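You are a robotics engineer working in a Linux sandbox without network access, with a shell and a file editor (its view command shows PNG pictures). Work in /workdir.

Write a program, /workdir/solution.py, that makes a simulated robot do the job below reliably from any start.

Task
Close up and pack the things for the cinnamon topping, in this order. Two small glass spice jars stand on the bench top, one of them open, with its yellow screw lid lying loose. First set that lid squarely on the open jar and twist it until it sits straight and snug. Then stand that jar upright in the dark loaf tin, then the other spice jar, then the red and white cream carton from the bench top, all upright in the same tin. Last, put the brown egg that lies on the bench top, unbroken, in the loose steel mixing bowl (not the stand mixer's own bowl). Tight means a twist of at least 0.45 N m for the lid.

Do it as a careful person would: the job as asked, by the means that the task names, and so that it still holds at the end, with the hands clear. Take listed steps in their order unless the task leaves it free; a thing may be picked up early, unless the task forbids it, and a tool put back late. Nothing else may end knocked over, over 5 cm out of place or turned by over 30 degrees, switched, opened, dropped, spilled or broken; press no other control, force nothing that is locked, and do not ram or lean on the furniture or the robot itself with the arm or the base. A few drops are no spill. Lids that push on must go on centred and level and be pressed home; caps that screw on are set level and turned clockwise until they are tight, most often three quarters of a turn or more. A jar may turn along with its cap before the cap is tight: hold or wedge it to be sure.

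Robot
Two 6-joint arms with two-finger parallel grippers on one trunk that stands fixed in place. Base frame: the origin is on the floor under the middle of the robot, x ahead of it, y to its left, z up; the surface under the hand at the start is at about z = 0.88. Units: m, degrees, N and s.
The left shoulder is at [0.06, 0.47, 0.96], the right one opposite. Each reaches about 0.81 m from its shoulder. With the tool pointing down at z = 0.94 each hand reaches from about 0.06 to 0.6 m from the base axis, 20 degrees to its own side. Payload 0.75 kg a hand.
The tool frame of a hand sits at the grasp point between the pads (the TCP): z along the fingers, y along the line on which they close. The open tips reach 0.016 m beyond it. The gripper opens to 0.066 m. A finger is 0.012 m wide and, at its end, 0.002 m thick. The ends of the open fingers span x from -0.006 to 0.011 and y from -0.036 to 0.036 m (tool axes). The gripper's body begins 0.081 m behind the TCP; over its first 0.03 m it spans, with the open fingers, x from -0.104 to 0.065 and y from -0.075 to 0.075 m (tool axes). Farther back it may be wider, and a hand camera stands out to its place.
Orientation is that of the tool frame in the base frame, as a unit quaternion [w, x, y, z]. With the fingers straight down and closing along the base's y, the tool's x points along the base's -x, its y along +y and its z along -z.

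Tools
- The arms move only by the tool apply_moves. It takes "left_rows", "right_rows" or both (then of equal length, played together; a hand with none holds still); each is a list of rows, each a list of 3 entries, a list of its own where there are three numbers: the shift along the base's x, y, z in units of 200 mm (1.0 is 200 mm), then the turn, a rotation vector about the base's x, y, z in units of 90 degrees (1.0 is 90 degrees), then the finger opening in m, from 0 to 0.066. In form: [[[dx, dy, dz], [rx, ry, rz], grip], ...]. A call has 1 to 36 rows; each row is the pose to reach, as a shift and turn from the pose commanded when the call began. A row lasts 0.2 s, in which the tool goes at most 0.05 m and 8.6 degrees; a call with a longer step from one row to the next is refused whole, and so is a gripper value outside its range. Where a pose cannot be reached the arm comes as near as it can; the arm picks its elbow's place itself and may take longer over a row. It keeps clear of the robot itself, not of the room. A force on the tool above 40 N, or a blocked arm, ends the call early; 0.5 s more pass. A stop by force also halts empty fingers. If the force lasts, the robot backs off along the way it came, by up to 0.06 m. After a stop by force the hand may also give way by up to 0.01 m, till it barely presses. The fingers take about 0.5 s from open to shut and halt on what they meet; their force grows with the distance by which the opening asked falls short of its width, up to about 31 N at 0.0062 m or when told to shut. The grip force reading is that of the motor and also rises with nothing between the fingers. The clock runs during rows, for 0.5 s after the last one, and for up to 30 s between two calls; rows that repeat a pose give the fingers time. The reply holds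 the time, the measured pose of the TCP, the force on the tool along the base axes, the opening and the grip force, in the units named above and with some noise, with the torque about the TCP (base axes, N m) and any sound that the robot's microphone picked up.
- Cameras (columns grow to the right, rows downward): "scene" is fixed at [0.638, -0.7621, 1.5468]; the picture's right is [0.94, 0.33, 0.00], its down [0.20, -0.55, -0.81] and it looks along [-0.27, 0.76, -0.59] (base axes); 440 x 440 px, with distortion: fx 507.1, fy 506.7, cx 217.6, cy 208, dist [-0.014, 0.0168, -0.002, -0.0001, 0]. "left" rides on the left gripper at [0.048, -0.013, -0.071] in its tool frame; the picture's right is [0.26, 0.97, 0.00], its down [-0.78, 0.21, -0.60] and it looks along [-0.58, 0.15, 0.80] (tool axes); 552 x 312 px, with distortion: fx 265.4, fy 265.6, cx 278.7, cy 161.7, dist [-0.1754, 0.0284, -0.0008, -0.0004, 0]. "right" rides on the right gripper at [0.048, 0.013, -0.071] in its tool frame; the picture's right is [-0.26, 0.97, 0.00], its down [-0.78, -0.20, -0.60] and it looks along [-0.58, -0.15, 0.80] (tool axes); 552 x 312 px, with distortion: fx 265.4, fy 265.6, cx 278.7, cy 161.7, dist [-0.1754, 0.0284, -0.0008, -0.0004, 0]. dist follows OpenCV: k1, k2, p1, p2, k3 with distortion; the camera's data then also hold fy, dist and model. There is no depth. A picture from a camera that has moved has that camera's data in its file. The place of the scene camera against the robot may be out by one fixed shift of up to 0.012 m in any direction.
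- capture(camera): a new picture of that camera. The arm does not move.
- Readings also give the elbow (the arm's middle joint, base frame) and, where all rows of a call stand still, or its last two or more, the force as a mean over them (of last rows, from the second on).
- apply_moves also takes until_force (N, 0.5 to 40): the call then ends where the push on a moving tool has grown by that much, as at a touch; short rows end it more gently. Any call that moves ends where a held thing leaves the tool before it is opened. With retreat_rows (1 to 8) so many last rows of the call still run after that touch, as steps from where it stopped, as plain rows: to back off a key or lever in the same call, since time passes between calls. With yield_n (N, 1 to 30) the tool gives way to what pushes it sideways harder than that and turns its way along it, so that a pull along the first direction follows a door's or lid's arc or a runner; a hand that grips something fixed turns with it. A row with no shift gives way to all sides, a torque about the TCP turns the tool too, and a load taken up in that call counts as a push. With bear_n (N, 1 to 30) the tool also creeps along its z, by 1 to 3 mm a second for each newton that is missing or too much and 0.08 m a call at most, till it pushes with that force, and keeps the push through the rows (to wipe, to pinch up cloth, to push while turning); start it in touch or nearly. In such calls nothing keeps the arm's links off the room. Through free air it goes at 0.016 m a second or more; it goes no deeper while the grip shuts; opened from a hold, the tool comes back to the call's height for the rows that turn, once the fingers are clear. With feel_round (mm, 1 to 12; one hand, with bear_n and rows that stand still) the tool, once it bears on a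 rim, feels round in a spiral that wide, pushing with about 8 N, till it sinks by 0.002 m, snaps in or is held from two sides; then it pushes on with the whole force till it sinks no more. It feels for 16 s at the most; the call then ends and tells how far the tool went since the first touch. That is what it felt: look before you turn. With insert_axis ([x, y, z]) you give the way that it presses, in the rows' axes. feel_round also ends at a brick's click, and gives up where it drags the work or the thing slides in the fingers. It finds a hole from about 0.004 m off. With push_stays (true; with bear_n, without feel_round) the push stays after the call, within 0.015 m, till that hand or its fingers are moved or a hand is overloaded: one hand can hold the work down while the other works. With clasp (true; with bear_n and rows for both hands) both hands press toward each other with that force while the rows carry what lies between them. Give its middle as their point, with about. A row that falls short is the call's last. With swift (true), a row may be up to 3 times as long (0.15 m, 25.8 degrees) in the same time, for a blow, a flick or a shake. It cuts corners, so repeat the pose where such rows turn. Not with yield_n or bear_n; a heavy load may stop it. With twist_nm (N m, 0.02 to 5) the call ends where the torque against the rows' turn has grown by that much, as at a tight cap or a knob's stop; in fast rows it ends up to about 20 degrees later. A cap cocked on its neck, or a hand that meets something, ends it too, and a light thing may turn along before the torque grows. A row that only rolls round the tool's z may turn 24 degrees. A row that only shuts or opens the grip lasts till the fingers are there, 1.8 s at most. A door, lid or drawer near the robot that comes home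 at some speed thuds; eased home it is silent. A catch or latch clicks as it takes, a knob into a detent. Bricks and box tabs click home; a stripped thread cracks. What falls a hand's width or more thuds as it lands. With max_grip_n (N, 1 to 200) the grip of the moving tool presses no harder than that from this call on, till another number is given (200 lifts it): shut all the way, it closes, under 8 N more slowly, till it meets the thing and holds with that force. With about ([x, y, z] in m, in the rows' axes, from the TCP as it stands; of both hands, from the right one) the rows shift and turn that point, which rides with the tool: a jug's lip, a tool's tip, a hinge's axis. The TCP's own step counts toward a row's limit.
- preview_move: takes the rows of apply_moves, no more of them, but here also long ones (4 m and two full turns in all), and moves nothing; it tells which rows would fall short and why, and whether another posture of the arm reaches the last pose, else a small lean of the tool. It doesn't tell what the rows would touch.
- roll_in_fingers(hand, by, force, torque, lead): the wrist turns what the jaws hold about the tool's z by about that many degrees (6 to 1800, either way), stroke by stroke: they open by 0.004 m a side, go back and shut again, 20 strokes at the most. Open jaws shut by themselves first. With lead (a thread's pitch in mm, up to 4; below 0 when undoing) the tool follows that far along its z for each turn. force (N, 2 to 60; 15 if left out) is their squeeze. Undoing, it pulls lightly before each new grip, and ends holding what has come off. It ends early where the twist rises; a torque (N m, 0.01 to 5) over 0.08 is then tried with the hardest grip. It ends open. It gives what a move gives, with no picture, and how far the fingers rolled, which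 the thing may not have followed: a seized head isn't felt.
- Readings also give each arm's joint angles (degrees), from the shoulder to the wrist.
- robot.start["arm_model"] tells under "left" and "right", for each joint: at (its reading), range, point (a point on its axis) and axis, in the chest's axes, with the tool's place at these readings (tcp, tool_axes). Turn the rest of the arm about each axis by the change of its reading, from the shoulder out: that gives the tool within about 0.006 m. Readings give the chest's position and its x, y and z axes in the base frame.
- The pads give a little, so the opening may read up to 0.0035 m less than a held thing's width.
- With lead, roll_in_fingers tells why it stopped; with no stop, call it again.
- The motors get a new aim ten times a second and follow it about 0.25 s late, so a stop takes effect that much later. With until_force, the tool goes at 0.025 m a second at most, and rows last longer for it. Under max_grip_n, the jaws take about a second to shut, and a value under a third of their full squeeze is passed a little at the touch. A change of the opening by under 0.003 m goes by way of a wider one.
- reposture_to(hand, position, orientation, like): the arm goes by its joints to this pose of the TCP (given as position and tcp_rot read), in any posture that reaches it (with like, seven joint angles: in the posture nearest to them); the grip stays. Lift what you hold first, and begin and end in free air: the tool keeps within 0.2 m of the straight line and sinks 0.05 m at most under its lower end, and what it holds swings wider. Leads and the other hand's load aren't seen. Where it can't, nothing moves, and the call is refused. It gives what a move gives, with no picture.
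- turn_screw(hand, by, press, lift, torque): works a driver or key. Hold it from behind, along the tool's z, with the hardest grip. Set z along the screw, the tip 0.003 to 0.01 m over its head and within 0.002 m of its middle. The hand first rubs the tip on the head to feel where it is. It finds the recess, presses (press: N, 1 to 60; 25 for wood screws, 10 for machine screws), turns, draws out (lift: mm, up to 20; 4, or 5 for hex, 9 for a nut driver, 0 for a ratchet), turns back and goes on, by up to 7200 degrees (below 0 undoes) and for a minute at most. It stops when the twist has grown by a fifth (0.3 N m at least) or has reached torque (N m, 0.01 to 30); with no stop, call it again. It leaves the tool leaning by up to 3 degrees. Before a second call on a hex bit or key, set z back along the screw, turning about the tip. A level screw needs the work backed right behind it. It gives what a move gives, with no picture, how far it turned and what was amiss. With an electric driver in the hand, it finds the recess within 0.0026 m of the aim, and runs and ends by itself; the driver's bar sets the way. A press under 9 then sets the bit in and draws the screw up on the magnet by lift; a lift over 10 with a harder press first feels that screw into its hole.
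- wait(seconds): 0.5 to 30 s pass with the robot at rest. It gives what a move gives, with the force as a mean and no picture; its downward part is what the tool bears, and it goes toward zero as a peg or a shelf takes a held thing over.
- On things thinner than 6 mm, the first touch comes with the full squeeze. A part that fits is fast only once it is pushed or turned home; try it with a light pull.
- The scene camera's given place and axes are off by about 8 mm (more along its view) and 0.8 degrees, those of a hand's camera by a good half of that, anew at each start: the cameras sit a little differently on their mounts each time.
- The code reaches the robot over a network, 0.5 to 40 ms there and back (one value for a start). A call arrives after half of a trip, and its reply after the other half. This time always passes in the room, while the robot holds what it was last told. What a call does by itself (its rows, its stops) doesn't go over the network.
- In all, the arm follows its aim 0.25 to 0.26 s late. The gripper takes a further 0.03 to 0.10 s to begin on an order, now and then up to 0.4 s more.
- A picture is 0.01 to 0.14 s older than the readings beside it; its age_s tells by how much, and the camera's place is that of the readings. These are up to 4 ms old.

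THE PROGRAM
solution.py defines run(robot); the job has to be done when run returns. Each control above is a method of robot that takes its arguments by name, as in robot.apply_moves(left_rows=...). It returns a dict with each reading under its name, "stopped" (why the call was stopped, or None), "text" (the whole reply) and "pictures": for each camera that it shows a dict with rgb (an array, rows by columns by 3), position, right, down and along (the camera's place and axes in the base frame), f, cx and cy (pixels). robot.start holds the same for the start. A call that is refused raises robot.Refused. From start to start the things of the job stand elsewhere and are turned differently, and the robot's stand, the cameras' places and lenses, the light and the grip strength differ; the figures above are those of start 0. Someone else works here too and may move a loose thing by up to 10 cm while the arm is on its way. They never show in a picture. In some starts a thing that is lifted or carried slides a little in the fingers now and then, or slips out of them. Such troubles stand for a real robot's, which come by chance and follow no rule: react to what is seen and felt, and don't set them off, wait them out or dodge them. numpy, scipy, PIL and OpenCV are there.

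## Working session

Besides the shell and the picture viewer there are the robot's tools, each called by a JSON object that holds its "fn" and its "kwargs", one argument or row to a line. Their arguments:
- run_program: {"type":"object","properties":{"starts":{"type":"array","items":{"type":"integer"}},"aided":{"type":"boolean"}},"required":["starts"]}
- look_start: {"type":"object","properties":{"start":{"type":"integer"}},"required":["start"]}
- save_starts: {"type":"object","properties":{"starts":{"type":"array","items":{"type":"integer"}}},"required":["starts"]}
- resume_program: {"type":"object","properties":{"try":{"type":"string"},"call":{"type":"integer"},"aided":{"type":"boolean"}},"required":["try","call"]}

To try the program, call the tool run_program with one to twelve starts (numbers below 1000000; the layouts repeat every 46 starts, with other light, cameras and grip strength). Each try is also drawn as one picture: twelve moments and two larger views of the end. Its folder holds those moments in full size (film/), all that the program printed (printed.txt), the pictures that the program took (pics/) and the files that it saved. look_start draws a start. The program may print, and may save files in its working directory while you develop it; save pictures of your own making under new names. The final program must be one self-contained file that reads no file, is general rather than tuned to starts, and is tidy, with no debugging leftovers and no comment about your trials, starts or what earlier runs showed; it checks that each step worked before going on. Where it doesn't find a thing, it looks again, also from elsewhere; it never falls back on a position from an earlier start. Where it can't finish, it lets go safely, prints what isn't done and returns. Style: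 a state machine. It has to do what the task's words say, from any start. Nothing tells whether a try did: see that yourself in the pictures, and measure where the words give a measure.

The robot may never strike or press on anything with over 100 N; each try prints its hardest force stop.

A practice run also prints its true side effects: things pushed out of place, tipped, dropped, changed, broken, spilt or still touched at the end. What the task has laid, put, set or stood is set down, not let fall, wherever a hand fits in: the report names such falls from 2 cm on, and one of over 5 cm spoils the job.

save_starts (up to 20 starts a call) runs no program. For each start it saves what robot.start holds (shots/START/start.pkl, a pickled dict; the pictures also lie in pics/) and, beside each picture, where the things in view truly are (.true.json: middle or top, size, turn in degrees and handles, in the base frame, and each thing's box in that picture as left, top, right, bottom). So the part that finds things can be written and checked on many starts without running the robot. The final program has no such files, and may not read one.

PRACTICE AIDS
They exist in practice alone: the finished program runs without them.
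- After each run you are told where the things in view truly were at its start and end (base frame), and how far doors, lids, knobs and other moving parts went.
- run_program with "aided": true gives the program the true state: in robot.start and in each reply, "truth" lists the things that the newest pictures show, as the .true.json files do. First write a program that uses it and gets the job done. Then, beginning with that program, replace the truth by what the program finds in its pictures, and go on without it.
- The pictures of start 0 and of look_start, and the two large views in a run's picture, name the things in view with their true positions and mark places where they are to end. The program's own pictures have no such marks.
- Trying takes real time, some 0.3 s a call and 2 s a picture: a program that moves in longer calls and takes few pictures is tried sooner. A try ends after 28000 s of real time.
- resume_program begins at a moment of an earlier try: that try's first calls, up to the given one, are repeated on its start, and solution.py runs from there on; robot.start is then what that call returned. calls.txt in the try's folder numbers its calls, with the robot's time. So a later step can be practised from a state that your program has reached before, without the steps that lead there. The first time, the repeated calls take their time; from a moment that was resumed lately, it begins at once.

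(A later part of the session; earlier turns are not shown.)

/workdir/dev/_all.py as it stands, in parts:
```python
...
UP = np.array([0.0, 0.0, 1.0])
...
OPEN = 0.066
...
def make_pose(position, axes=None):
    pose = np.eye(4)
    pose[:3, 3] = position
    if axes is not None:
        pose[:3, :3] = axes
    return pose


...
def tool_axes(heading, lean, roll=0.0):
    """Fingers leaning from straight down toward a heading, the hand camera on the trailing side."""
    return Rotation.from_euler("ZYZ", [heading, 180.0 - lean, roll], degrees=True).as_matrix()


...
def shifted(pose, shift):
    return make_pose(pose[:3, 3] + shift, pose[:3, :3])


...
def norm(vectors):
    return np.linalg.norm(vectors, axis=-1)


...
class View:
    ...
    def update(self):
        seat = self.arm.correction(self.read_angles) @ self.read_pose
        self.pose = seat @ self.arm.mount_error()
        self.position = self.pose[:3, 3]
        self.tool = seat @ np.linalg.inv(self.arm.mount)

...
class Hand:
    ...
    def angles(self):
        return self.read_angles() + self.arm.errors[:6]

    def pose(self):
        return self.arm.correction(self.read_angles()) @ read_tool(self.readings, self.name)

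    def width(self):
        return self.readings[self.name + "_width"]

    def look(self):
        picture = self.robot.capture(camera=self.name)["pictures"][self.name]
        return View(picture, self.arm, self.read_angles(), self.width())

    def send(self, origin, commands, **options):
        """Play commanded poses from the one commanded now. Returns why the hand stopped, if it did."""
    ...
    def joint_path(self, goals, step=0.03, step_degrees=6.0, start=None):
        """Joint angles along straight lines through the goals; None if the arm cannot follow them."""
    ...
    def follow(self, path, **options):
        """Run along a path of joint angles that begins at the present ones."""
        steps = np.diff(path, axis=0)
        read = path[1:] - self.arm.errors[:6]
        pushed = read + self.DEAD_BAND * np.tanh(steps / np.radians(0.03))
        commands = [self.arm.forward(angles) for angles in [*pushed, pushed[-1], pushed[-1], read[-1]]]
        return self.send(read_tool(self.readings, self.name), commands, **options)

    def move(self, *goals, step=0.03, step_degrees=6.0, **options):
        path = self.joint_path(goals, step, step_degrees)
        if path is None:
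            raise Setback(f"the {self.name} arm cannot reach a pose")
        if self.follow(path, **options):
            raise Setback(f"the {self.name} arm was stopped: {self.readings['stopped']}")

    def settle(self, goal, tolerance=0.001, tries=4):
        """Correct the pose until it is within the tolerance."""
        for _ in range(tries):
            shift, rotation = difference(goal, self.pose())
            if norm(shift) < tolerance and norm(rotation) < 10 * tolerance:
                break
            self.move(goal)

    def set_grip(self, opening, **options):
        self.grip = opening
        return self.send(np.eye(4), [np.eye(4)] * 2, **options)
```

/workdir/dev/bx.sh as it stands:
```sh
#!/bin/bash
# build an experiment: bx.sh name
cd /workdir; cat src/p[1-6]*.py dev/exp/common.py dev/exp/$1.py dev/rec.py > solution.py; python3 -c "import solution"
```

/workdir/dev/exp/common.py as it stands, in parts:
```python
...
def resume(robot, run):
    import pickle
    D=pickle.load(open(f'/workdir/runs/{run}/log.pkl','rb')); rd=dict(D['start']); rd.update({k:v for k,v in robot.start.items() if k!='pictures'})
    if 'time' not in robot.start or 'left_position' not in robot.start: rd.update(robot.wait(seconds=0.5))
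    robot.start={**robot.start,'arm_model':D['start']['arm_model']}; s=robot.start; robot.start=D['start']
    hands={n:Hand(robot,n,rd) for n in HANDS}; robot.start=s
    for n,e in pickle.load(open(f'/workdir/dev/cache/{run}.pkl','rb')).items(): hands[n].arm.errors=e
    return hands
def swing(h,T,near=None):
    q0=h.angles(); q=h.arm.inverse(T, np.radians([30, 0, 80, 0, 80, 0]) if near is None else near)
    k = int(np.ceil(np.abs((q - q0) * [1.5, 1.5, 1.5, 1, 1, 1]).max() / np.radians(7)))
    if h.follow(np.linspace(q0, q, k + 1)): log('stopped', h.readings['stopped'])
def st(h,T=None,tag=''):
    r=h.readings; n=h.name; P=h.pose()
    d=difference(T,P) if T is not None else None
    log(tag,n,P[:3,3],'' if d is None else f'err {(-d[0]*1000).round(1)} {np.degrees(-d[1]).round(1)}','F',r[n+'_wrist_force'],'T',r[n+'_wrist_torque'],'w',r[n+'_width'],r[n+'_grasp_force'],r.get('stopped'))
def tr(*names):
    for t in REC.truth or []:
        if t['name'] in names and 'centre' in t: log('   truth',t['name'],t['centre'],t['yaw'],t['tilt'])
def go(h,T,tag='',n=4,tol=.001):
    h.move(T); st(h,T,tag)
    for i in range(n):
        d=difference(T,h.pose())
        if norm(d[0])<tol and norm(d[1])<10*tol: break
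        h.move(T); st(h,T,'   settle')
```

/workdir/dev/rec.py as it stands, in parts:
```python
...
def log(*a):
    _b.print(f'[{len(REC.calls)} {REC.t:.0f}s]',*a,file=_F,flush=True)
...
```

```bash
cd /workdir; paste <(sed -n 54,64p runs/008_start0/calls.txt) <(sed -n 54,64p runs/009_start0/calls.txt); ls runs/009_start0/film runs/009_start0/pics; cat runs/009_start0/printed.txt | head
```

```text
54 90.0 s apply_moves	54 90.0 s apply_moves
55 90.0 s capture	55 90.0 s capture
56 91.1 s apply_moves	56 91.1 s apply_moves
57 91.1 s capture	57 91.1 s capture
58 93.0 s apply_moves	58 94.1 s apply_moves
59 95.5 s apply_moves	59 94.7 s apply_moves
60 97.3 s apply_moves	60 96.5 s apply_moves
61 98.6 s apply_moves	61 97.8 s apply_moves
62 99.9 s apply_moves	62 99.1 s apply_moves
63 101.2 s apply_moves	63 100.4 s apply_moves
64 102.5 s apply_moves	64 101.7 s apply_moves
runs/009_start0/film:
00_74s.png
01_80s.png
02_86s.png
03_96s.png
04_102s.png
05_108s.png
06_114s.png
07_122s.png
08_130s.png
09_146s.png
10_170s.png
11_172s.png

runs/009_start0/pics:
127_right.json
127_right.png
128_left.json
128_left.png
131_right.json
131_right.png
132_left.json
132_left.png
134_right.json
134_right.png
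135_left.json
135_left.png
```

```bash
cd /workdir/dev; cat >> exp/common.py <<'EOF'
def short(t): return ' | '.join(l for l in t.split('\n') if not l.startswith(('left_','right_','chest','time')))
EOF
cat > exp/lid1.py <<'EOF'
def run(robot):
    H=resume(robot,'007_start0'); L,R=H['left'],H['right']; off=np.array([-.0048,-.0015,.0005])
    jar=np.array([.4,-.166,0])+off; lid=np.array([.31,-.12,0])+off; spot=np.array([.295,0,0])+off
    A=tool_axes(40,0)
    swing(R,make_pose(jar+1.1*UP,A)); go(R,make_pose(jar+1.02*UP,A),'above jar',1)
    go(R,make_pose(jar+.955*UP,A),'at jar',2); R.set_grip(0); st(R)
    R.move(make_pose(jar+.988*UP,A)); st(R); R.move(make_pose(jar+[-.09,0,.988],A),make_pose(spot+.988*UP,A)); go(R,make_pose(spot+.965*UP,A),'over spot',2)
    R.move(make_pose(spot+.951*UP,A)); st(R); R.set_grip(OPEN); R.move(make_pose(spot+1.03*UP,A)); R.look(); tr('spice jar')
    A=tool_axes(50,0)
    R.move(make_pose(lid+1.03*UP,A)); go(R,make_pose(lid+.93*UP,A),'above lid',1); go(R,make_pose(lid+.902*UP,A),'at lid',2); R.set_grip(0); st(R)
    R.move(make_pose(lid+1.03*UP,A)); st(R); R.look(); tr('lid')
    B=tool_axes(-30,90); hold=make_pose(spot+.92*UP,B); back=shifted(hold,-.06*B[:,2])
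    P1=make_pose([.25,.2,1.15],tool_axes(-10,50)); L.move(P1,shifted(back,.15*UP),back); go(L,hold,'hold',3); L.set_grip(0); st(L,hold)
    go(R,make_pose(spot+1.02*UP,A),'over jar',1); R.look(); L.look(); tr('spice jar','lid')
    spot=np.array([.294,0.001,0])+off
    go(R,make_pose(spot+1.008*UP,A),'over jar',2); R.look(); L.look(); tr('lid')
    R.send(np.eye(4),[np.eye(4)]*3,bear_n=10,feel_round=4); st(R); log(short(R.readings['text'])); R.look(); L.look(); tr('lid','spice jar')
    r=robot.roll_in_fingers(hand='right',by=720,force=15,torque=0.6,lead=3); R.readings.update(r); st(R); st(L); log(short(r['text'])); R.look(); L.look(); tr('lid','spice jar')
    log(np.degrees(R.angles()))
EOF
./bx.sh lid1
```

```text
(no output)
```

{"fn": "resume_program", "kwargs": {
  "try": "007_start0",
  "call": 45,
  "aided": true
}}

```text
start 0: the program crashed; ended at 96 s after 11 calls; force stops 1, the hardest at 40 N; side effects: cinnamon is still touched; picture: runs/010_start0/film.png
truly, at the start (base frame, m): spice jar middle [0.4, -0.166, 0.93], turned 113.0 degrees; tin top [0.416, 0.02, 0.884], turned 93.0 degrees; spice jar middle [0.299, 0.19, 0.93], turned 9.0 degrees; single cream carton middle [0.435, 0.357, 0.946], turned -38.0 degrees; egg middle [0.285, -0.323, 0.899], turned 34.0 degrees; bowl top [0.661, -0.28, 0.884], turned -158.0 degrees; lid middle [0.435, 0.357, 1.011], turned -38.0 degrees; lid middle [0.31, -0.12, 0.889], turned -90.0 degrees; loaf tin middle [0.416, 0.02, 0.915], turned 93.0 degrees; lid middle [0.299, 0.19, 0.974], turned 9.0 degrees; stand mixer beater middle [0.7, 0.49, 1.011], turned to 0.0 degrees (shut 0.0, open 180.0); mixer bowl middle [0.7, 0.472, 0.996], turned -90.0 degrees; microwave power dial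 middle [0.646, 0.741, 1.074], turned to 180.0 degrees (shut 0.0, open 180.0)
truly, at the end (base frame, m): spice jar middle [0.303, 0.006, 0.931], turned 102.0 degrees; tin top [0.416, 0.02, 0.884], turned 93.0 degrees; spice jar middle [0.299, 0.19, 0.93], turned 9.0 degrees; single cream carton middle [0.435, 0.357, 0.946], turned -38.0 degrees; egg middle [0.285, -0.323, 0.899], turned 34.0 degrees; bowl top [0.661, -0.28, 0.884], turned -158.0 degrees; lid middle [0.262, 0.008, 0.889], turned -25.0 degrees; loaf tin middle [0.416, 0.02, 0.915], turned 93.0 degrees; lid middle [0.299, 0.19, 0.974], turned 9.0 degrees; lid middle [0.435, 0.357, 1.011], turned -38.0 degrees; raw bun middle [0.616, 0.08, 0.902]; small baking tray middle [0.645, 0.17, 0.893], turned -92.0 degrees; raw bun middle [0.62, 0.265, 0.905]; raw bun middle [0.681, 0.17, 0.905]; second steel cabinet drawer middle [0.514, -0.055, 0.609], slid to 0.0 (shut 0.0, open 0.475)
truly, parts that move: stand mixer beater turns from 0 (shut) to 180 (open) degrees: 0 at the start, 0 to 0 on the way, 0 at the end; microwave power dial turns from 0 (shut) to 180 (open) degrees: 180 at the start, 180 to 180 on the way, 180 at the end; second steel cabinet drawer slides from 0 (shut) to 475 (open) mm: 0 at the start, 0 to 0 on the way, 0 at the end
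Traceback (most recent call last):
  File "solution.py", line 487, in run
    try: _run(REC)
         ~~~~^^^^^
  File "solution.py", line 451, in run
    R.move(make_pose(jar+.988*UP,A)); st(R); R.move(make_pose(jar+[-.09,0,.988],A),make_pose(spot+.988*UP,A)); go(R,make_pose(spot+.965*UP,A),'over spot',2)
                                                                                                               ~~^^^^^^^^^^^^^^^^^^^^^^^^^^^^^^^^^^^^^^^^^^^
  File "solution.py", line 443, in go
    h.move(T); st(h,T,'   settle')
    ~~~~~~^^^
  File "solution.py", line 377, in move
    raise Setback(f"the {self.name} arm was stopped: {self.readings['stopped']}")
<run_path>.Setback: the right arm was stopped: stopped in row 3 (right hand): the force on the tool passed its limit at 40 N (the readings are from after the stop); the commanded pose is now the measured one
```

```bash
cd /workdir; cat runs/010_start0/out.txt | grep -v "0.299, 0.19\|0.435, 0.357"
```

```text
[2 82s] above jar right [ 0.392  -0.1643  1.0132] err [-3.2  3.2 -7.3] [-0.7  0.6 -0.1] F [0.9, 1.5, -1.3] T [-0.16, 0.11, -0.02] w 0.066 0.1 None
[3 83s]    settle right [ 0.397  -0.1676  1.0189] err [ 1.8 -0.1 -1.6] [-0.3  0.2  0. ] F [0.8, 2.0, -3.9] T [0.06, -0.22, 0.0] w 0.066 0.1 None
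[4 85s] at jar right [ 0.393  -0.1693  0.9582] err [-2.2 -1.8  2.7] [ 0.4 -0.2  0.1] F [1.2, 2.0, -0.5] T [-0.31, 0.23, -0.01] w 0.066 0.1 None
[5 86s]    settle right [ 0.3956 -0.1671  0.9612] err [0.4 0.4 5.7] [ 0.6 -0.6  0.1] F [-10.7, -8.7, -3.9] T [0.21, -0.33, -0.03] w 0.066 0.1 None
[6 87s]    settle right [ 0.3953 -0.1671  0.9554] err [ 0.1  0.4 -0.1] [ 0.2 -0.   0.1] F [-4.7, -5.7, -1.6] T [0.31, -0.24, 0.02] w 0.066 0.0 None
[7 89s]  right [ 0.3956 -0.1674  0.9554]  F [3.1, 3.3, 4.9] T [-0.3, 0.28, 0.02] w 0.0412 30.6 None
[8 90s]  right [ 0.3949 -0.1672  0.9797]  F [7.1, 6.0, 0.2] T [-0.29, 0.24, 0.0] w 0.0322 31.0 None
[10 95s] over spot right [ 0.2929 -0.0011  0.9852] err [ 2.7  0.4 19.7] [ 1.7 -1.2 -0.2] F [1.6, 0.7, 16.2] T [-0.51, -0.26, -0.01] w 0.0291 31.3 None
[11 96s] Traceback (most recent call last):
  File "solution.py", line 487, in run
    try: _run(REC)
         ~~~~^^^^^
  File "solution.py", line 451, in run
    R.move(make_pose(jar+.988*UP,A)); st(R); R.move(make_pose(jar+[-.09,0,.988],A),make_pose(spot+.988*UP,A)); go(R,make_pose(spot+.965*UP,A),'over spot',2)
                                                                                                               ~~^^^^^^^^^^^^^^^^^^^^^^^^^^^^^^^^^^^^^^^^^^^
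  File "solution.py", line 443, in go
    h.move(T); st(h,T,'   settle')
    ~~~~~~^^^
  File "solution.py", line 377, in move
    raise Setback(f"the {self.name} arm was stopped: {self.readings['stopped']}")
<run_path>.Setback: the right arm was stopped: stopped in row 3 (right hand): the force on the tool passed its limit at 40 N (the readings are from after the stop); the commanded pose is now the measured one
```

```bash
cd /workdir/dev; cat > exp/slip.py <<'EOF'
def near(name,p):
    c=[t for t in REC.truth if t['name']==name and 'centre' in t]
    return min(c,key=lambda t:norm(np.array(t['centre'][:2])-p[:2]))
def run(robot):
    H=resume(robot,'007_start0'); L,R=H['left'],H['right']; off=np.array([-.0048,-.0015,.0005])
    jar=np.array([.4,-.166,0])+off; A=tool_axes(40,0)
    swing(R,make_pose(jar+1.1*UP,A)); go(R,make_pose(jar+1.02*UP,A),'above jar',1)
    def rel(tag):
        R.look(); t=near('spice jar',jar); P=R.pose(); log(tag,'jar in hand',((np.array(t['centre'])+off-P[:3,3])*1000).round(0),'z',t['centre'][2],'tilt',t['tilt'],'w',R.width(),R.readings['right_grasp_force'],R.readings['stopped']); return t
    for k in range(8):
        R.move(make_pose(jar+.94*UP,A)); R.settle(make_pose(jar+.94*UP,A),.002,2); R.set_grip(0); rel(f'--- {k} grip')
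        goal=np.array([.40,-.166-.1*((k+1)%2),0])
        for tag,p in (('lift',jar+.975*UP),('carry',goal+.975*UP)):
            R.follow(R.joint_path([make_pose(p,A)])); t=rel(tag)
        if R.width()>.02:
            P=R.pose(); R.follow(R.joint_path([shifted(P,(.927-t['centre'][2])*UP)])); t=rel('down')
        R.set_grip(OPEN); R.move(shifted(R.pose(),.05*UP)); t=rel('open'); jar=np.r_[t['centre'][:2],0]+off
        if t['tilt']>5: break
        R.move(make_pose(jar+1.0*UP,A))
EOF
./bx.sh slip
```

```text
(no output)
```

{"fn": "resume_program", "kwargs": {
  "try": "007_start0",
  "call": 45,
  "aided": true
}}

```text
start 0: the program ran to its end; ended at 192 s after 117 calls; force stops 0; side effects: none; picture: runs/011_start0/film.png
truly, at the start (base frame, m): spice jar middle [0.4, -0.166, 0.93], turned 113.0 degrees; tin top [0.416, 0.02, 0.884], turned 93.0 degrees; spice jar middle [0.299, 0.19, 0.93], turned 9.0 degrees; single cream carton middle [0.435, 0.357, 0.946], turned -38.0 degrees; egg middle [0.285, -0.323, 0.899], turned 34.0 degrees; bowl top [0.661, -0.28, 0.884], turned -158.0 degrees; lid middle [0.435, 0.357, 1.011], turned -38.0 degrees; lid middle [0.31, -0.12, 0.889], turned -90.0 degrees; loaf tin middle [0.416, 0.02, 0.915], turned 93.0 degrees; lid middle [0.299, 0.19, 0.974], turned 9.0 degrees; stand mixer beater middle [0.7, 0.49, 1.011], turned to 0.0 degrees (shut 0.0, open 180.0); mixer bowl middle [0.7, 0.472, 0.996], turned -90.0 degrees; microwave power dial middle [0.646, 0.741, 1.074], turned to 180.0 degrees (shut 0.0, open 180.0)
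truly, at the end (base frame, m): spice jar middle [0.403, -0.168, 0.93], turned 115.0 degrees; tin top [0.416, 0.02, 0.884], turned 93.0 degrees; spice jar middle [0.299, 0.19, 0.93], turned 9.0 degrees; single cream carton middle [0.435, 0.357, 0.946], turned -38.0 degrees; egg middle [0.285, -0.323, 0.899], turned 34.0 degrees; bowl top [0.661, -0.28, 0.884], turned -158.0 degrees; lid middle [0.31, -0.12, 0.889], turned -90.0 degrees; loaf tin middle [0.416, 0.02, 0.915], turned 93.0 degrees; steel mixing bowl middle [0.661, -0.28, 0.927], turned -158.0 degrees; lid middle [0.435, 0.357, 1.011], turned -38.0 degrees; raw bun middle [0.616, 0.08, 0.902]; lid middle [0.299, 0.19, 0.974], turned 9.0 degrees; small baking tray middle [0.645, 0.17, 0.893], turned -92.0 degrees; raw bun middle [0.681, 0.17, 0.905]
truly, parts that move: stand mixer beater turns from 0 (shut) to 180 (open) degrees: 0 at the start, 0 to 0 on the way, 0 at the end; microwave power dial turns from 0 (shut) to 180 (open) degrees: 180 at the start, 180 to 180 on the way, 180 at the end
```

```bash
cd /workdir; cat runs/011_start0/out.txt | cut -c1-220
```

```text
[2 82s] above jar right [ 0.392  -0.1643  1.0132] err [-3.2  3.2 -7.3] [-0.7  0.6 -0.1] F [0.9, 1.5, -1.3] T [-0.16, 0.11, -0.02] w 0.066 0.1 None
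[3 83s]    settle right [ 0.397  -0.1676  1.0189] err [ 1.8 -0.1 -1.6] [-0.3  0.2  0. ] F [0.8, 2.0, -3.9] T [0.06, -0.22, 0.0] w 0.066 0.1 None
[7 87s] --- 0 grip jar in hand [ -1.  -0. -11.] z 0.93 tilt 0 w 0.0412 31.1 None
[9 89s] lift jar in hand [ -1.  -1. -11.] z 0.958 tilt 1 w 0.0412 30.8 None
[11 91s] carry jar in hand [ -1.  -0. -11.] z 0.964 tilt 0 w 0.0412 30.5 None
[13 92s] down jar in hand [  0.  -0. -11.] z 0.936 tilt 1 w 0.0412 30.9 None
[16 95s] open jar in hand [ -5.  -1. -61.] z 0.93 tilt 0 w 0.066 0.0 None
[21 101s] --- 1 grip jar in hand [-0. -1. -9.] z 0.93 tilt 0 w 0.0412 30.3 None
[23 102s] lift jar in hand [-0. -1. -9.] z 0.956 tilt 1 w 0.0412 31.0 None
[25 104s] carry jar in hand [-1. -0. -9.] z 0.973 tilt 1 w 0.0412 31.2 None
[27 106s] down jar in hand [-1. -1. -9.] z 0.93 tilt 1 w 0.0412 30.4 None
[30 108s] open jar in hand [ -2.  -2. -47.] z 0.93 tilt 0 w 0.066 0.1 None
[36 115s] --- 2 grip jar in hand [ -0.   0. -11.] z 0.93 tilt 0 w 0.0412 30.8 None
[38 117s] lift jar in hand [ -0.  -0. -12.] z 0.951 tilt 1 w 0.0412 30.9 None
[40 118s] carry jar in hand [  1.   0. -11.] z 0.966 tilt 0 w 0.0412 30.9 None
[42 120s] down jar in hand [  1.   1. -11.] z 0.935 tilt 1 w 0.0412 31.0 None
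[45 123s] open jar in hand [  1.   1. -60.] z 0.93 tilt 0 w 0.066 0.1 None
[50 129s] --- 3 grip jar in hand [  1.   0. -11.] z 0.93 tilt 0 w 0.0409 30.9 None
[52 130s] lift jar in hand [  0.   0. -10.] z 0.955 tilt 1 w 0.0409 30.9 None
[54 132s] carry jar in hand [  0.  -0. -11.] z 0.967 tilt 1 w 0.0409 30.4 None
[56 134s] down jar in hand [  0.   1. -11.] z 0.93 tilt 0 w 0.0409 31.6 None
[59 137s] open jar in hand [ -1.   3. -53.] z 0.93 tilt 0 w 0.066 0.0 None
[64 142s] --- 4 grip jar in hand [  0.   1. -11.] z 0.93 tilt 0 w 0.0409 31.1 None
[66 144s] lift jar in hand [ -1.  -1. -32.] z 0.933 tilt 0 w 0.0412 31.2 None
[68 146s] carry jar in hand [  2.   2. -36.] z 0.939 tilt 2 w 0.0412 30.9 None
[70 147s] down jar in hand [  2.   3. -36.] z 0.931 tilt 2 w 0.0412 30.6 None
[73 150s] open jar in hand [  1.   3. -86.] z 0.93 tilt 0 w 0.066 0.0 None
[77 154s] --- 5 grip jar in hand [ 1.  1. -9.] z 0.93 tilt 0 w 0.0409 31.1 None
[79 156s] lift jar in hand [ 1.  1. -9.] z 0.957 tilt 1 w 0.0409 30.7 None
[81 158s] carry jar in hand [ 0.  0. -9.] z 0.972 tilt 1 w 0.0409 30.9 None
[83 159s] down jar in hand [ 0.  0. -9.] z 0.93 tilt 1 w 0.0409 31.3 None
[86 162s] open jar in hand [  1.  -2. -50.] z 0.93 tilt 0 w 0.066 0.0 None
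[92 169s] --- 6 grip jar in hand [ -0.   1. -10.] z 0.93 tilt 0 w 0.0409 30.2 None
[94 170s] lift jar in hand [  0.  -0. -10.] z 0.954 tilt 1 w 0.0409 30.8 None
[96 172s] carry jar in hand [  0.   0. -11.] z 0.968 tilt 1 w 0.0409 31.2 None
[98 174s] down jar in hand [  0.   0. -11.] z 0.937 tilt 1 w 0.0409 30.7 None
[101 176s] open jar in hand [ -3.  -3. -61.] z 0.93 tilt 0 w 0.066 0.1 None
[107 183s] --- 7 grip jar in hand [ 0. -0. -9.] z 0.93 tilt 0 w 0.0409 31.0 None
[109 184s] lift jar in hand [ 0. -1. -9.] z 0.956 tilt 2 w 0.0409 31.2 None
[111 186s] carry jar in hand [  0.  -0. -10.] z 0.969 tilt 1 w 0.0409 30.8 None
[113 188s] down jar in hand [-1.  0. -9.] z 0.93 tilt 1 w 0.0409 31.2 None
[116 191s] open jar in hand [ -1.  -2. -50.] z 0.93 tilt 0 w 0.066 0.0 None
```

```bash
cd /workdir/dev; cat t3.py; cat exp/hyst.py | head -40; head -50 ../runs/006_start3/out.txt | cut -c1-200
```

```text
from lib import *
def grav(a,q):
    T,A,P=a.chain(q); p=T[:3,3]; tau=np.zeros(6)
    for pos,m,n in [((P[1]+P[2])/2,0.8,2),((P[2]+P[4])/2,0.9,3),(P[4]+(p-P[4])*0.45,1.0,6),(apply(T,[-0.08,0,-0.1]),0.1,6)]:
        for i in range(n): tau[i]+=A[i]@np.cross(pos-P[i],[0,0,-9.81*m])
    return tau
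for run in SURV[:5]:
    D,arms,V=load(run)
    for h in HANDS:
        a=arms[h]; cmd=read_tool(D['start'],h); R=[]; qp=np.radians(D['start'][h+'_joint angles'])[Arm.JOINTS]
        for n,kw,r,st in D['calls']:
            if h+'_rows' not in kw: continue
            row=kw[h+'_rows'][-1]; cmd=make_pose(cmd[:3,3]+np.array(row[0])*.2,turn(np.array(row[1])*np.pi/2)@cmd[:3,:3])
            q=np.radians(r[h+'_joint angles'])[Arm.JOINTS]; T,A,P=a.chain(q); Jm=np.vstack([np.cross(A,T[:3,3]-P).T,A.T])
            tau=Jm.T@np.r_[r[h+'_wrist_force'],r[h+'_wrist_torque']]
            R.append((np.r_[difference(cmd,read_tool(r,h))],Jm,np.sign(q-qp)*(np.abs(q-qp)>.03),tau,grav(a,q))); qp=q
        # cartesian lag = bias + J (kg*grav + kf*tau)
        A=np.vstack([np.hstack([np.eye(6),J*g,J*t]) for _,J,s,t,g in R]); y=np.concatenate([r[0] for r in R]); w=np.tile([1,1,1,.3,.3,.3],len(R))
        A=A*w[:,None]; x=np.linalg.solve(A.T@A+1e-5*np.eye(18),A.T@(y*w)); res=((y*w-A@x)/w).reshape(-1,6)
        print(run[4:],h,'bias',x[:3]*1000,np.degrees(x[3:6]),'g',np.degrees(x[7:11]),'f',np.degrees(x[12:]),'res',res[:,:3].std()*1000,np.degrees(res[:,3:].std()).round(2))
        print('      tau*dir',np.array([np.sum(np.array([r[2]*r[3] for r in R]),0)/np.sum(np.abs([r[2] for r in R]),0)])[0],'sd',np.std([r[3] for r in R],0))
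def run(robot):
    b=Bot(robot); f=open('out.txt','w'); h='right'
    def note(tag):
        p,R=b.pose(h); print(tag,((p-P0)*1000).round(1),b.err(h),b.last[h+'_joint angles'],np.round(b.last[h+'_wrist_force']),file=f)
    P0=np.array([0.31,-0.1,1.03]); R0=toolR(0,0)
    b.move(h,P0,R0,hold=2); note('arrive')
    for i in range(3): b.move(h,hold=0); note('zero')
    b.last=robot.wait(seconds=3); note('wait')
    for ax in range(3):
        for d in (2,4,6,8,6,4,2,0,-2,-4,-6,-8,-4,0):
            b.move(h,P0+np.eye(3)[ax]*d/1000,R0,hold=0); note(f'ax{ax} {d}')
    for rep in range(3):
        T=P0+[[0.0,0.0,0.03],[0.03,-0.02,0],[0,0,0]][rep]
        b.move(h,T,R0,hold=1)
        for i in range(6):
            p,R=b.pose(h); print('servo',((p-T)*1000).round(1),np.degrees(R2rv(R@R0.T)).round(2),b.err(h),file=f)
            b.move(h,b.cmd[h][0]+T-p,R0@R.T@b.cmd[h][1],hold=0)
    f.close()
arrive [-1.5  0.5 -6.4] [-1.5  0.5 -6.4 -0.7  0.5  0.1] [56.2, 18.0, 0.0, 72.7, 0.0, 90.2, 56.0] [10. 16.  7.]
zero [-1.5  0.4 -6.4] [-1.5  0.4 -6.4 -0.7  0.5  0.1] [56.2, 17.9, 0.0, 72.8, 0.0, 90.2, 56.0] [ 9. 15.  6.]
zero [-1.5  0.3 -6.5] [-1.5  0.3 -6.5 -0.8  0.5  0.1] [56.1, 17.9, 0.0, 72.8, 0.0, 90.2, 56.0] [10. 14.  6.]
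zero [-1.5  0.2 -6.5] [-1.5  0.2 -6.5 -0.8  0.5  0.1] [56.1, 17.9, 0.0, 72.8, 0.0, 90.2, 56.0] [ 9. 15.  4.]
wait [-1.6 -0.3 -6.3] [-1.6 -0.3 -6.3 -0.8  0.5  0.1] [56.1, 17.8, 0.0, 72.9, 0.0, 90.1, 56.0] [ 7. 11.  2.]
ax0 2 [-0.6 -1.  -6.4] [-2.6 -1.  -6.4 -0.7  0.3  0.1] [55.9, 17.8, 0.0, 73.0, 0.0, 90.1, 55.8] [4. 8. 2.]
ax0 4 [ 1.  -2.1 -6.2] [-3.  -2.1 -6.2 -0.7  0.3  0.1] [55.7, 17.8, 0.0, 72.9, 0.0, 90.1, 55.6] [-4. -4. -6.]
ax0 6 [ 3.1 -2.7 -5.8] [-2.9 -2.7 -5.8 -0.6  0.5  0.1] [55.4, 17.8, 0.0, 72.8, 0.0, 90.1, 55.3] [-7. -9. -7.]
ax0 8 [ 4.9 -2.8 -3.6] [-3.1 -2.8 -3.6 -0.3  0.3  0.1] [55.2, 17.8, 0.0, 72.4, 0.1, 90.2, 55.0] [ -8. -10.  -8.]
ax0 6 [ 5.1 -2.9 -3.4] [-0.9 -2.9 -3.4 -0.2  0.5  0.1] [55.1, 17.8, 0.0, 72.4, 0.2, 90.3, 55.0] [-4. -4. -5.]
ax0 4 [ 4.9 -2.7 -3.3] [ 0.9 -2.7 -3.3 -0.2  0.5  0.1] [55.1, 17.8, 0.0, 72.3, 0.2, 90.3, 55.0] [4. 4. 1.]
ax0 2 [ 3.2 -2.6 -4.5] [ 1.2 -2.6 -4.5 -0.3  0.5  0.1] [55.4, 17.8, 0.0, 72.6, 0.2, 90.2, 55.2] [ 9. 12.  6.]
ax0 0 [ 1.5 -1.8 -5.3] [ 1.5 -1.8 -5.3 -0.5  0.5  0.1] [55.6, 17.8, 0.0, 72.8, 0.2, 90.1, 55.4] [11. 14.  6.]
ax0 -2 [-0.8 -1.5 -7.4] [ 1.2 -1.5 -7.4 -0.7  0.7  0.1] [55.8, 17.8, 0.0, 73.2, 0.2, 90.0, 55.7] [10. 13.  4.]
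ax0 -4 [-2.4 -1.3 -8.3] [ 1.6 -1.3 -8.3 -0.8  0.8  0.2] [56.0, 17.7, 0.0, 73.4, 0.2, 90.0, 55.8] [13. 17.  6.]
ax0 -6 [-4.2 -1.3 -8.4] [ 1.8 -1.3 -8.4 -0.9  0.8  0.2] [56.2, 17.5, 0.0, 73.7, 0.2, 89.9, 56.0] [13. 18.  5.]
ax0 -8 [-6.4 -1.1 -8.1] [ 1.6 -1.1 -8.1 -0.9  0.8  0.2] [56.4, 17.3, 0.0, 74.0, 0.2, 89.8, 56.2] [13. 18.  6.]
ax0 -4 [-6.3 -1.3 -8.1] [-2.3 -1.3 -8.1 -0.9  0.8  0.2] [56.4, 17.3, 0.0, 74.0, 0.2, 89.8, 56.2] [ 3.  6. -2.]
ax0 0 [-3.2 -3.3 -7.7] [-3.2 -3.3 -7.7 -0.8  0.8  0.1] [56.0, 17.3, 0.0, 74.0, 0.2, 89.8, 55.8] [-4. -4. -7.]
ax1 2 [-1.5 -1.8 -4.2] [-1.5 -3.8 -4.2 -0.3  0.5  0.1] [55.9, 17.3, 0.0, 73.3, 0.2, 89.9, 55.8] [ -7. -10.  -8.]
ax1 4 [-1.1 -0.9 -2.3] [-1.1 -4.9 -2.3 -0.1  0.3  0.1] [55.9, 17.3, 0.0, 72.9, 0.2, 90.0, 55.8] [ -8. -12.  -9.]
ax1 6 [-1.   0.9  0.6] [-1.  -5.1  0.6  0.3  0.1  0.1] [56.0, 17.3, 0.0, 72.4, 0.2, 90.2, 55.9] [-10. -16.  -9.]
ax1 8 [-1.   2.7  2.1] [-1.  -5.3  2.1  0.3  0.   0.2] [56.2, 17.5, 0.0, 71.8, 0.2, 90.4, 55.9] [-10. -16.  -8.]
ax1 6 [-0.9  2.9  2.2] [-0.9 -3.1  2.2  0.3  0.   0.2] [56.2, 17.5, 0.0, 71.7, 0.2, 90.4, 55.9] [-3. -5. -2.]
ax1 4 [-1.   2.9  2.1] [-1.  -1.1  2.1  0.3  0.   0.2] [56.2, 17.6, 0.0, 71.7, 0.2, 90.4, 55.9] [4. 7. 6.]
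ax1 2 [-1.7  1.1 -1.6] [-1.7 -0.9 -1.6 -0.   0.3  0.1] [56.1, 17.5, 0.0, 72.4, 0.2, 90.2, 55.9] [ 7. 12.  6.]
ax1 0 [-1.6  0.1 -3.1] [-1.6  0.1 -3.1 -0.2  0.3  0.1] [56.0, 17.5, 0.0, 72.7, 0.2, 90.2, 55.9] [ 8. 13.  6.]
ax1 -2 [-1.1 -2.2 -5.8] [-1.1 -0.2 -5.8 -0.5  0.6  0.1] [55.8, 17.5, 0.0, 73.3, 0.2, 90.0, 55.7] [10. 16.  6.]
ax1 -4 [-1.3 -3.6 -8.3] [-1.3  0.4 -8.3 -0.8  0.8 -0. ] [55.7, 17.5, 0.0, 73.8, 0.2, 89.8, 55.6] [12. 18.  5.]
ax1 -6 [-1.4 -6.1 -8.6] [-1.4 -0.1 -8.6 -0.9  0.8 -0. ] [55.5, 17.1, 0.0, 74.5, 0.2, 89.7, 55.5] [11. 19.  5.]
ax1 -8 [-1.3 -7.6 -8.3] [-1.3  0.4 -8.3 -0.9  0.8 -0. ] [55.4, 16.8, 0.0, 74.8, 0.2, 89.6, 55.3] [11. 18.  6.]
ax1 -4 [-1.3 -7.6 -8.1] [-1.3 -3.6 -8.1 -0.8  0.8 -0. ] [55.4, 16.8, 0.0, 74.8, 0.2, 89.6, 55.3] [-3. -4. -7.]
ax1 0 [-0.6 -5.  -3.7] [-0.6 -5.  -3.7 -0.2  0.3  0.1] [55.6, 16.8, 0.0, 73.9, 0.3, 89.7, 55.4] [ -7. -12.  -8.]
ax2 2 [-0.8 -4.3 -1.2] [-0.8 -4.3 -3.2 -0.1  0.3  0.1] [55.6, 16.8, 0.0, 73.5, 0.3, 90.0, 55.5] [ -7. -12.  -8.]
ax2 4 [-0.9 -4.1  0.5] [-0.9 -4.1 -3.5 -0.1  0.3  0.1] [55.6, 16.8, 0.0, 73.1, 0.3, 90.4, 55.5] [ -7. -11.  -9.]
ax2 6 [-0.9 -4.2  2.7] [-0.9 -4.2 -3.3 -0.1  0.3  0.1] [55.6, 16.8, 0.0, 72.7, 0.3, 90.8, 55.5] [ -7. -12. -10.]
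ax2 8 [-0.9 -4.1  4.7] [-0.9 -4.1 -3.3 -0.2  0.3  0.1] [55.7, 16.8, 0.0, 72.3, 0.3, 91.2, 55.5] [ -8. -12.  -9.]
ax2 6 [-0.9 -4.   4.8] [-0.9 -4.  -1.2 -0.1  0.3  0.1] [55.7, 16.8, 0.0, 72.3, 0.3, 91.2, 55.5] [-4. -6. -4.]
ax2 4 [-0.7 -3.4  4.9] [-0.7 -3.4  0.9 -0.   0.2  0.2] [55.7, 16.8, 0.0, 72.3, 0.3, 91.0, 55.5] [1. 0. 2.]
ax2 2 [-0.1 -2.3  3.4] [-0.1 -2.3  1.4  0.3  0.1  0.2] [55.7, 16.8, 0.0, 72.6, 0.3, 90.4, 55.5] [6. 8. 7.]
ax2 0 [-0.1 -2.8  1.6] [-0.1 -2.8  1.6  0.3  0.1  0.2] [55.7, 16.8, 0.0, 72.9, 0.3, 90.1, 55.5] [6. 8. 7.]
ax2 -2 [ 0.  -2.6 -0.5] [ 0.  -2.6  1.5  0.2  0.1  0.2] [55.7, 16.8, 0.0, 73.3, 0.3, 89.8, 55.5] [6. 9. 7.]
ax2 -4 [-0.1 -2.6 -2.3] [-0.1 -2.6  1.7  0.2  0.1  0.1] [55.7, 16.8, 0.0, 73.7, 0.3, 89.4, 55.5] [7. 9. 7.]
ax2 -6 [-0.2 -2.8 -4.9] [-0.2 -2.8  1.1  0.2  0.1  0.1] [55.7, 16.8, 0.0, 74.2, 0.3, 88.9, 55.5] [6. 9. 7.]
ax2 -8 [-0.1 -2.5 -6.4] [-0.1 -2.5  1.6  0.3  0.1  0.1] [55.7, 16.8, 0.0, 74.4, 0.3, 88.5, 55.5] [6. 7. 7.]
ax2 -4 [-0.8 -3.2 -6.7] [-0.8 -3.2 -2.7  0.1  0.2  0.2] [55.7, 16.8, 0.0, 74.5, 0.3, 88.8, 55.5] [-5. -7. -5.]
ax2 0 [-1.3 -4.1 -3.4] [-1.3 -4.1 -3.4 -0.1  0.3  0.2] [55.7, 16.8, 0.0, 73.8, 0.3, 89.7, 55.5] [ -7. -12.  -8.]
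servo [-1.  -3.5  0.8] [0.34 0.   0.23] [-1.  -3.5  0.8  0.3  0.   0.2]
servo [ 0.6 -1.   0.9] [ 0.23  0.11 -0.34] [-0.4 -4.5  1.7  0.6  0.1 -0.1]
servo [-0.4  0.5  0.8] [-0.23 -0.23  0.11] [-0.8 -4.   2.5  0.3 -0.1  0. ]
```

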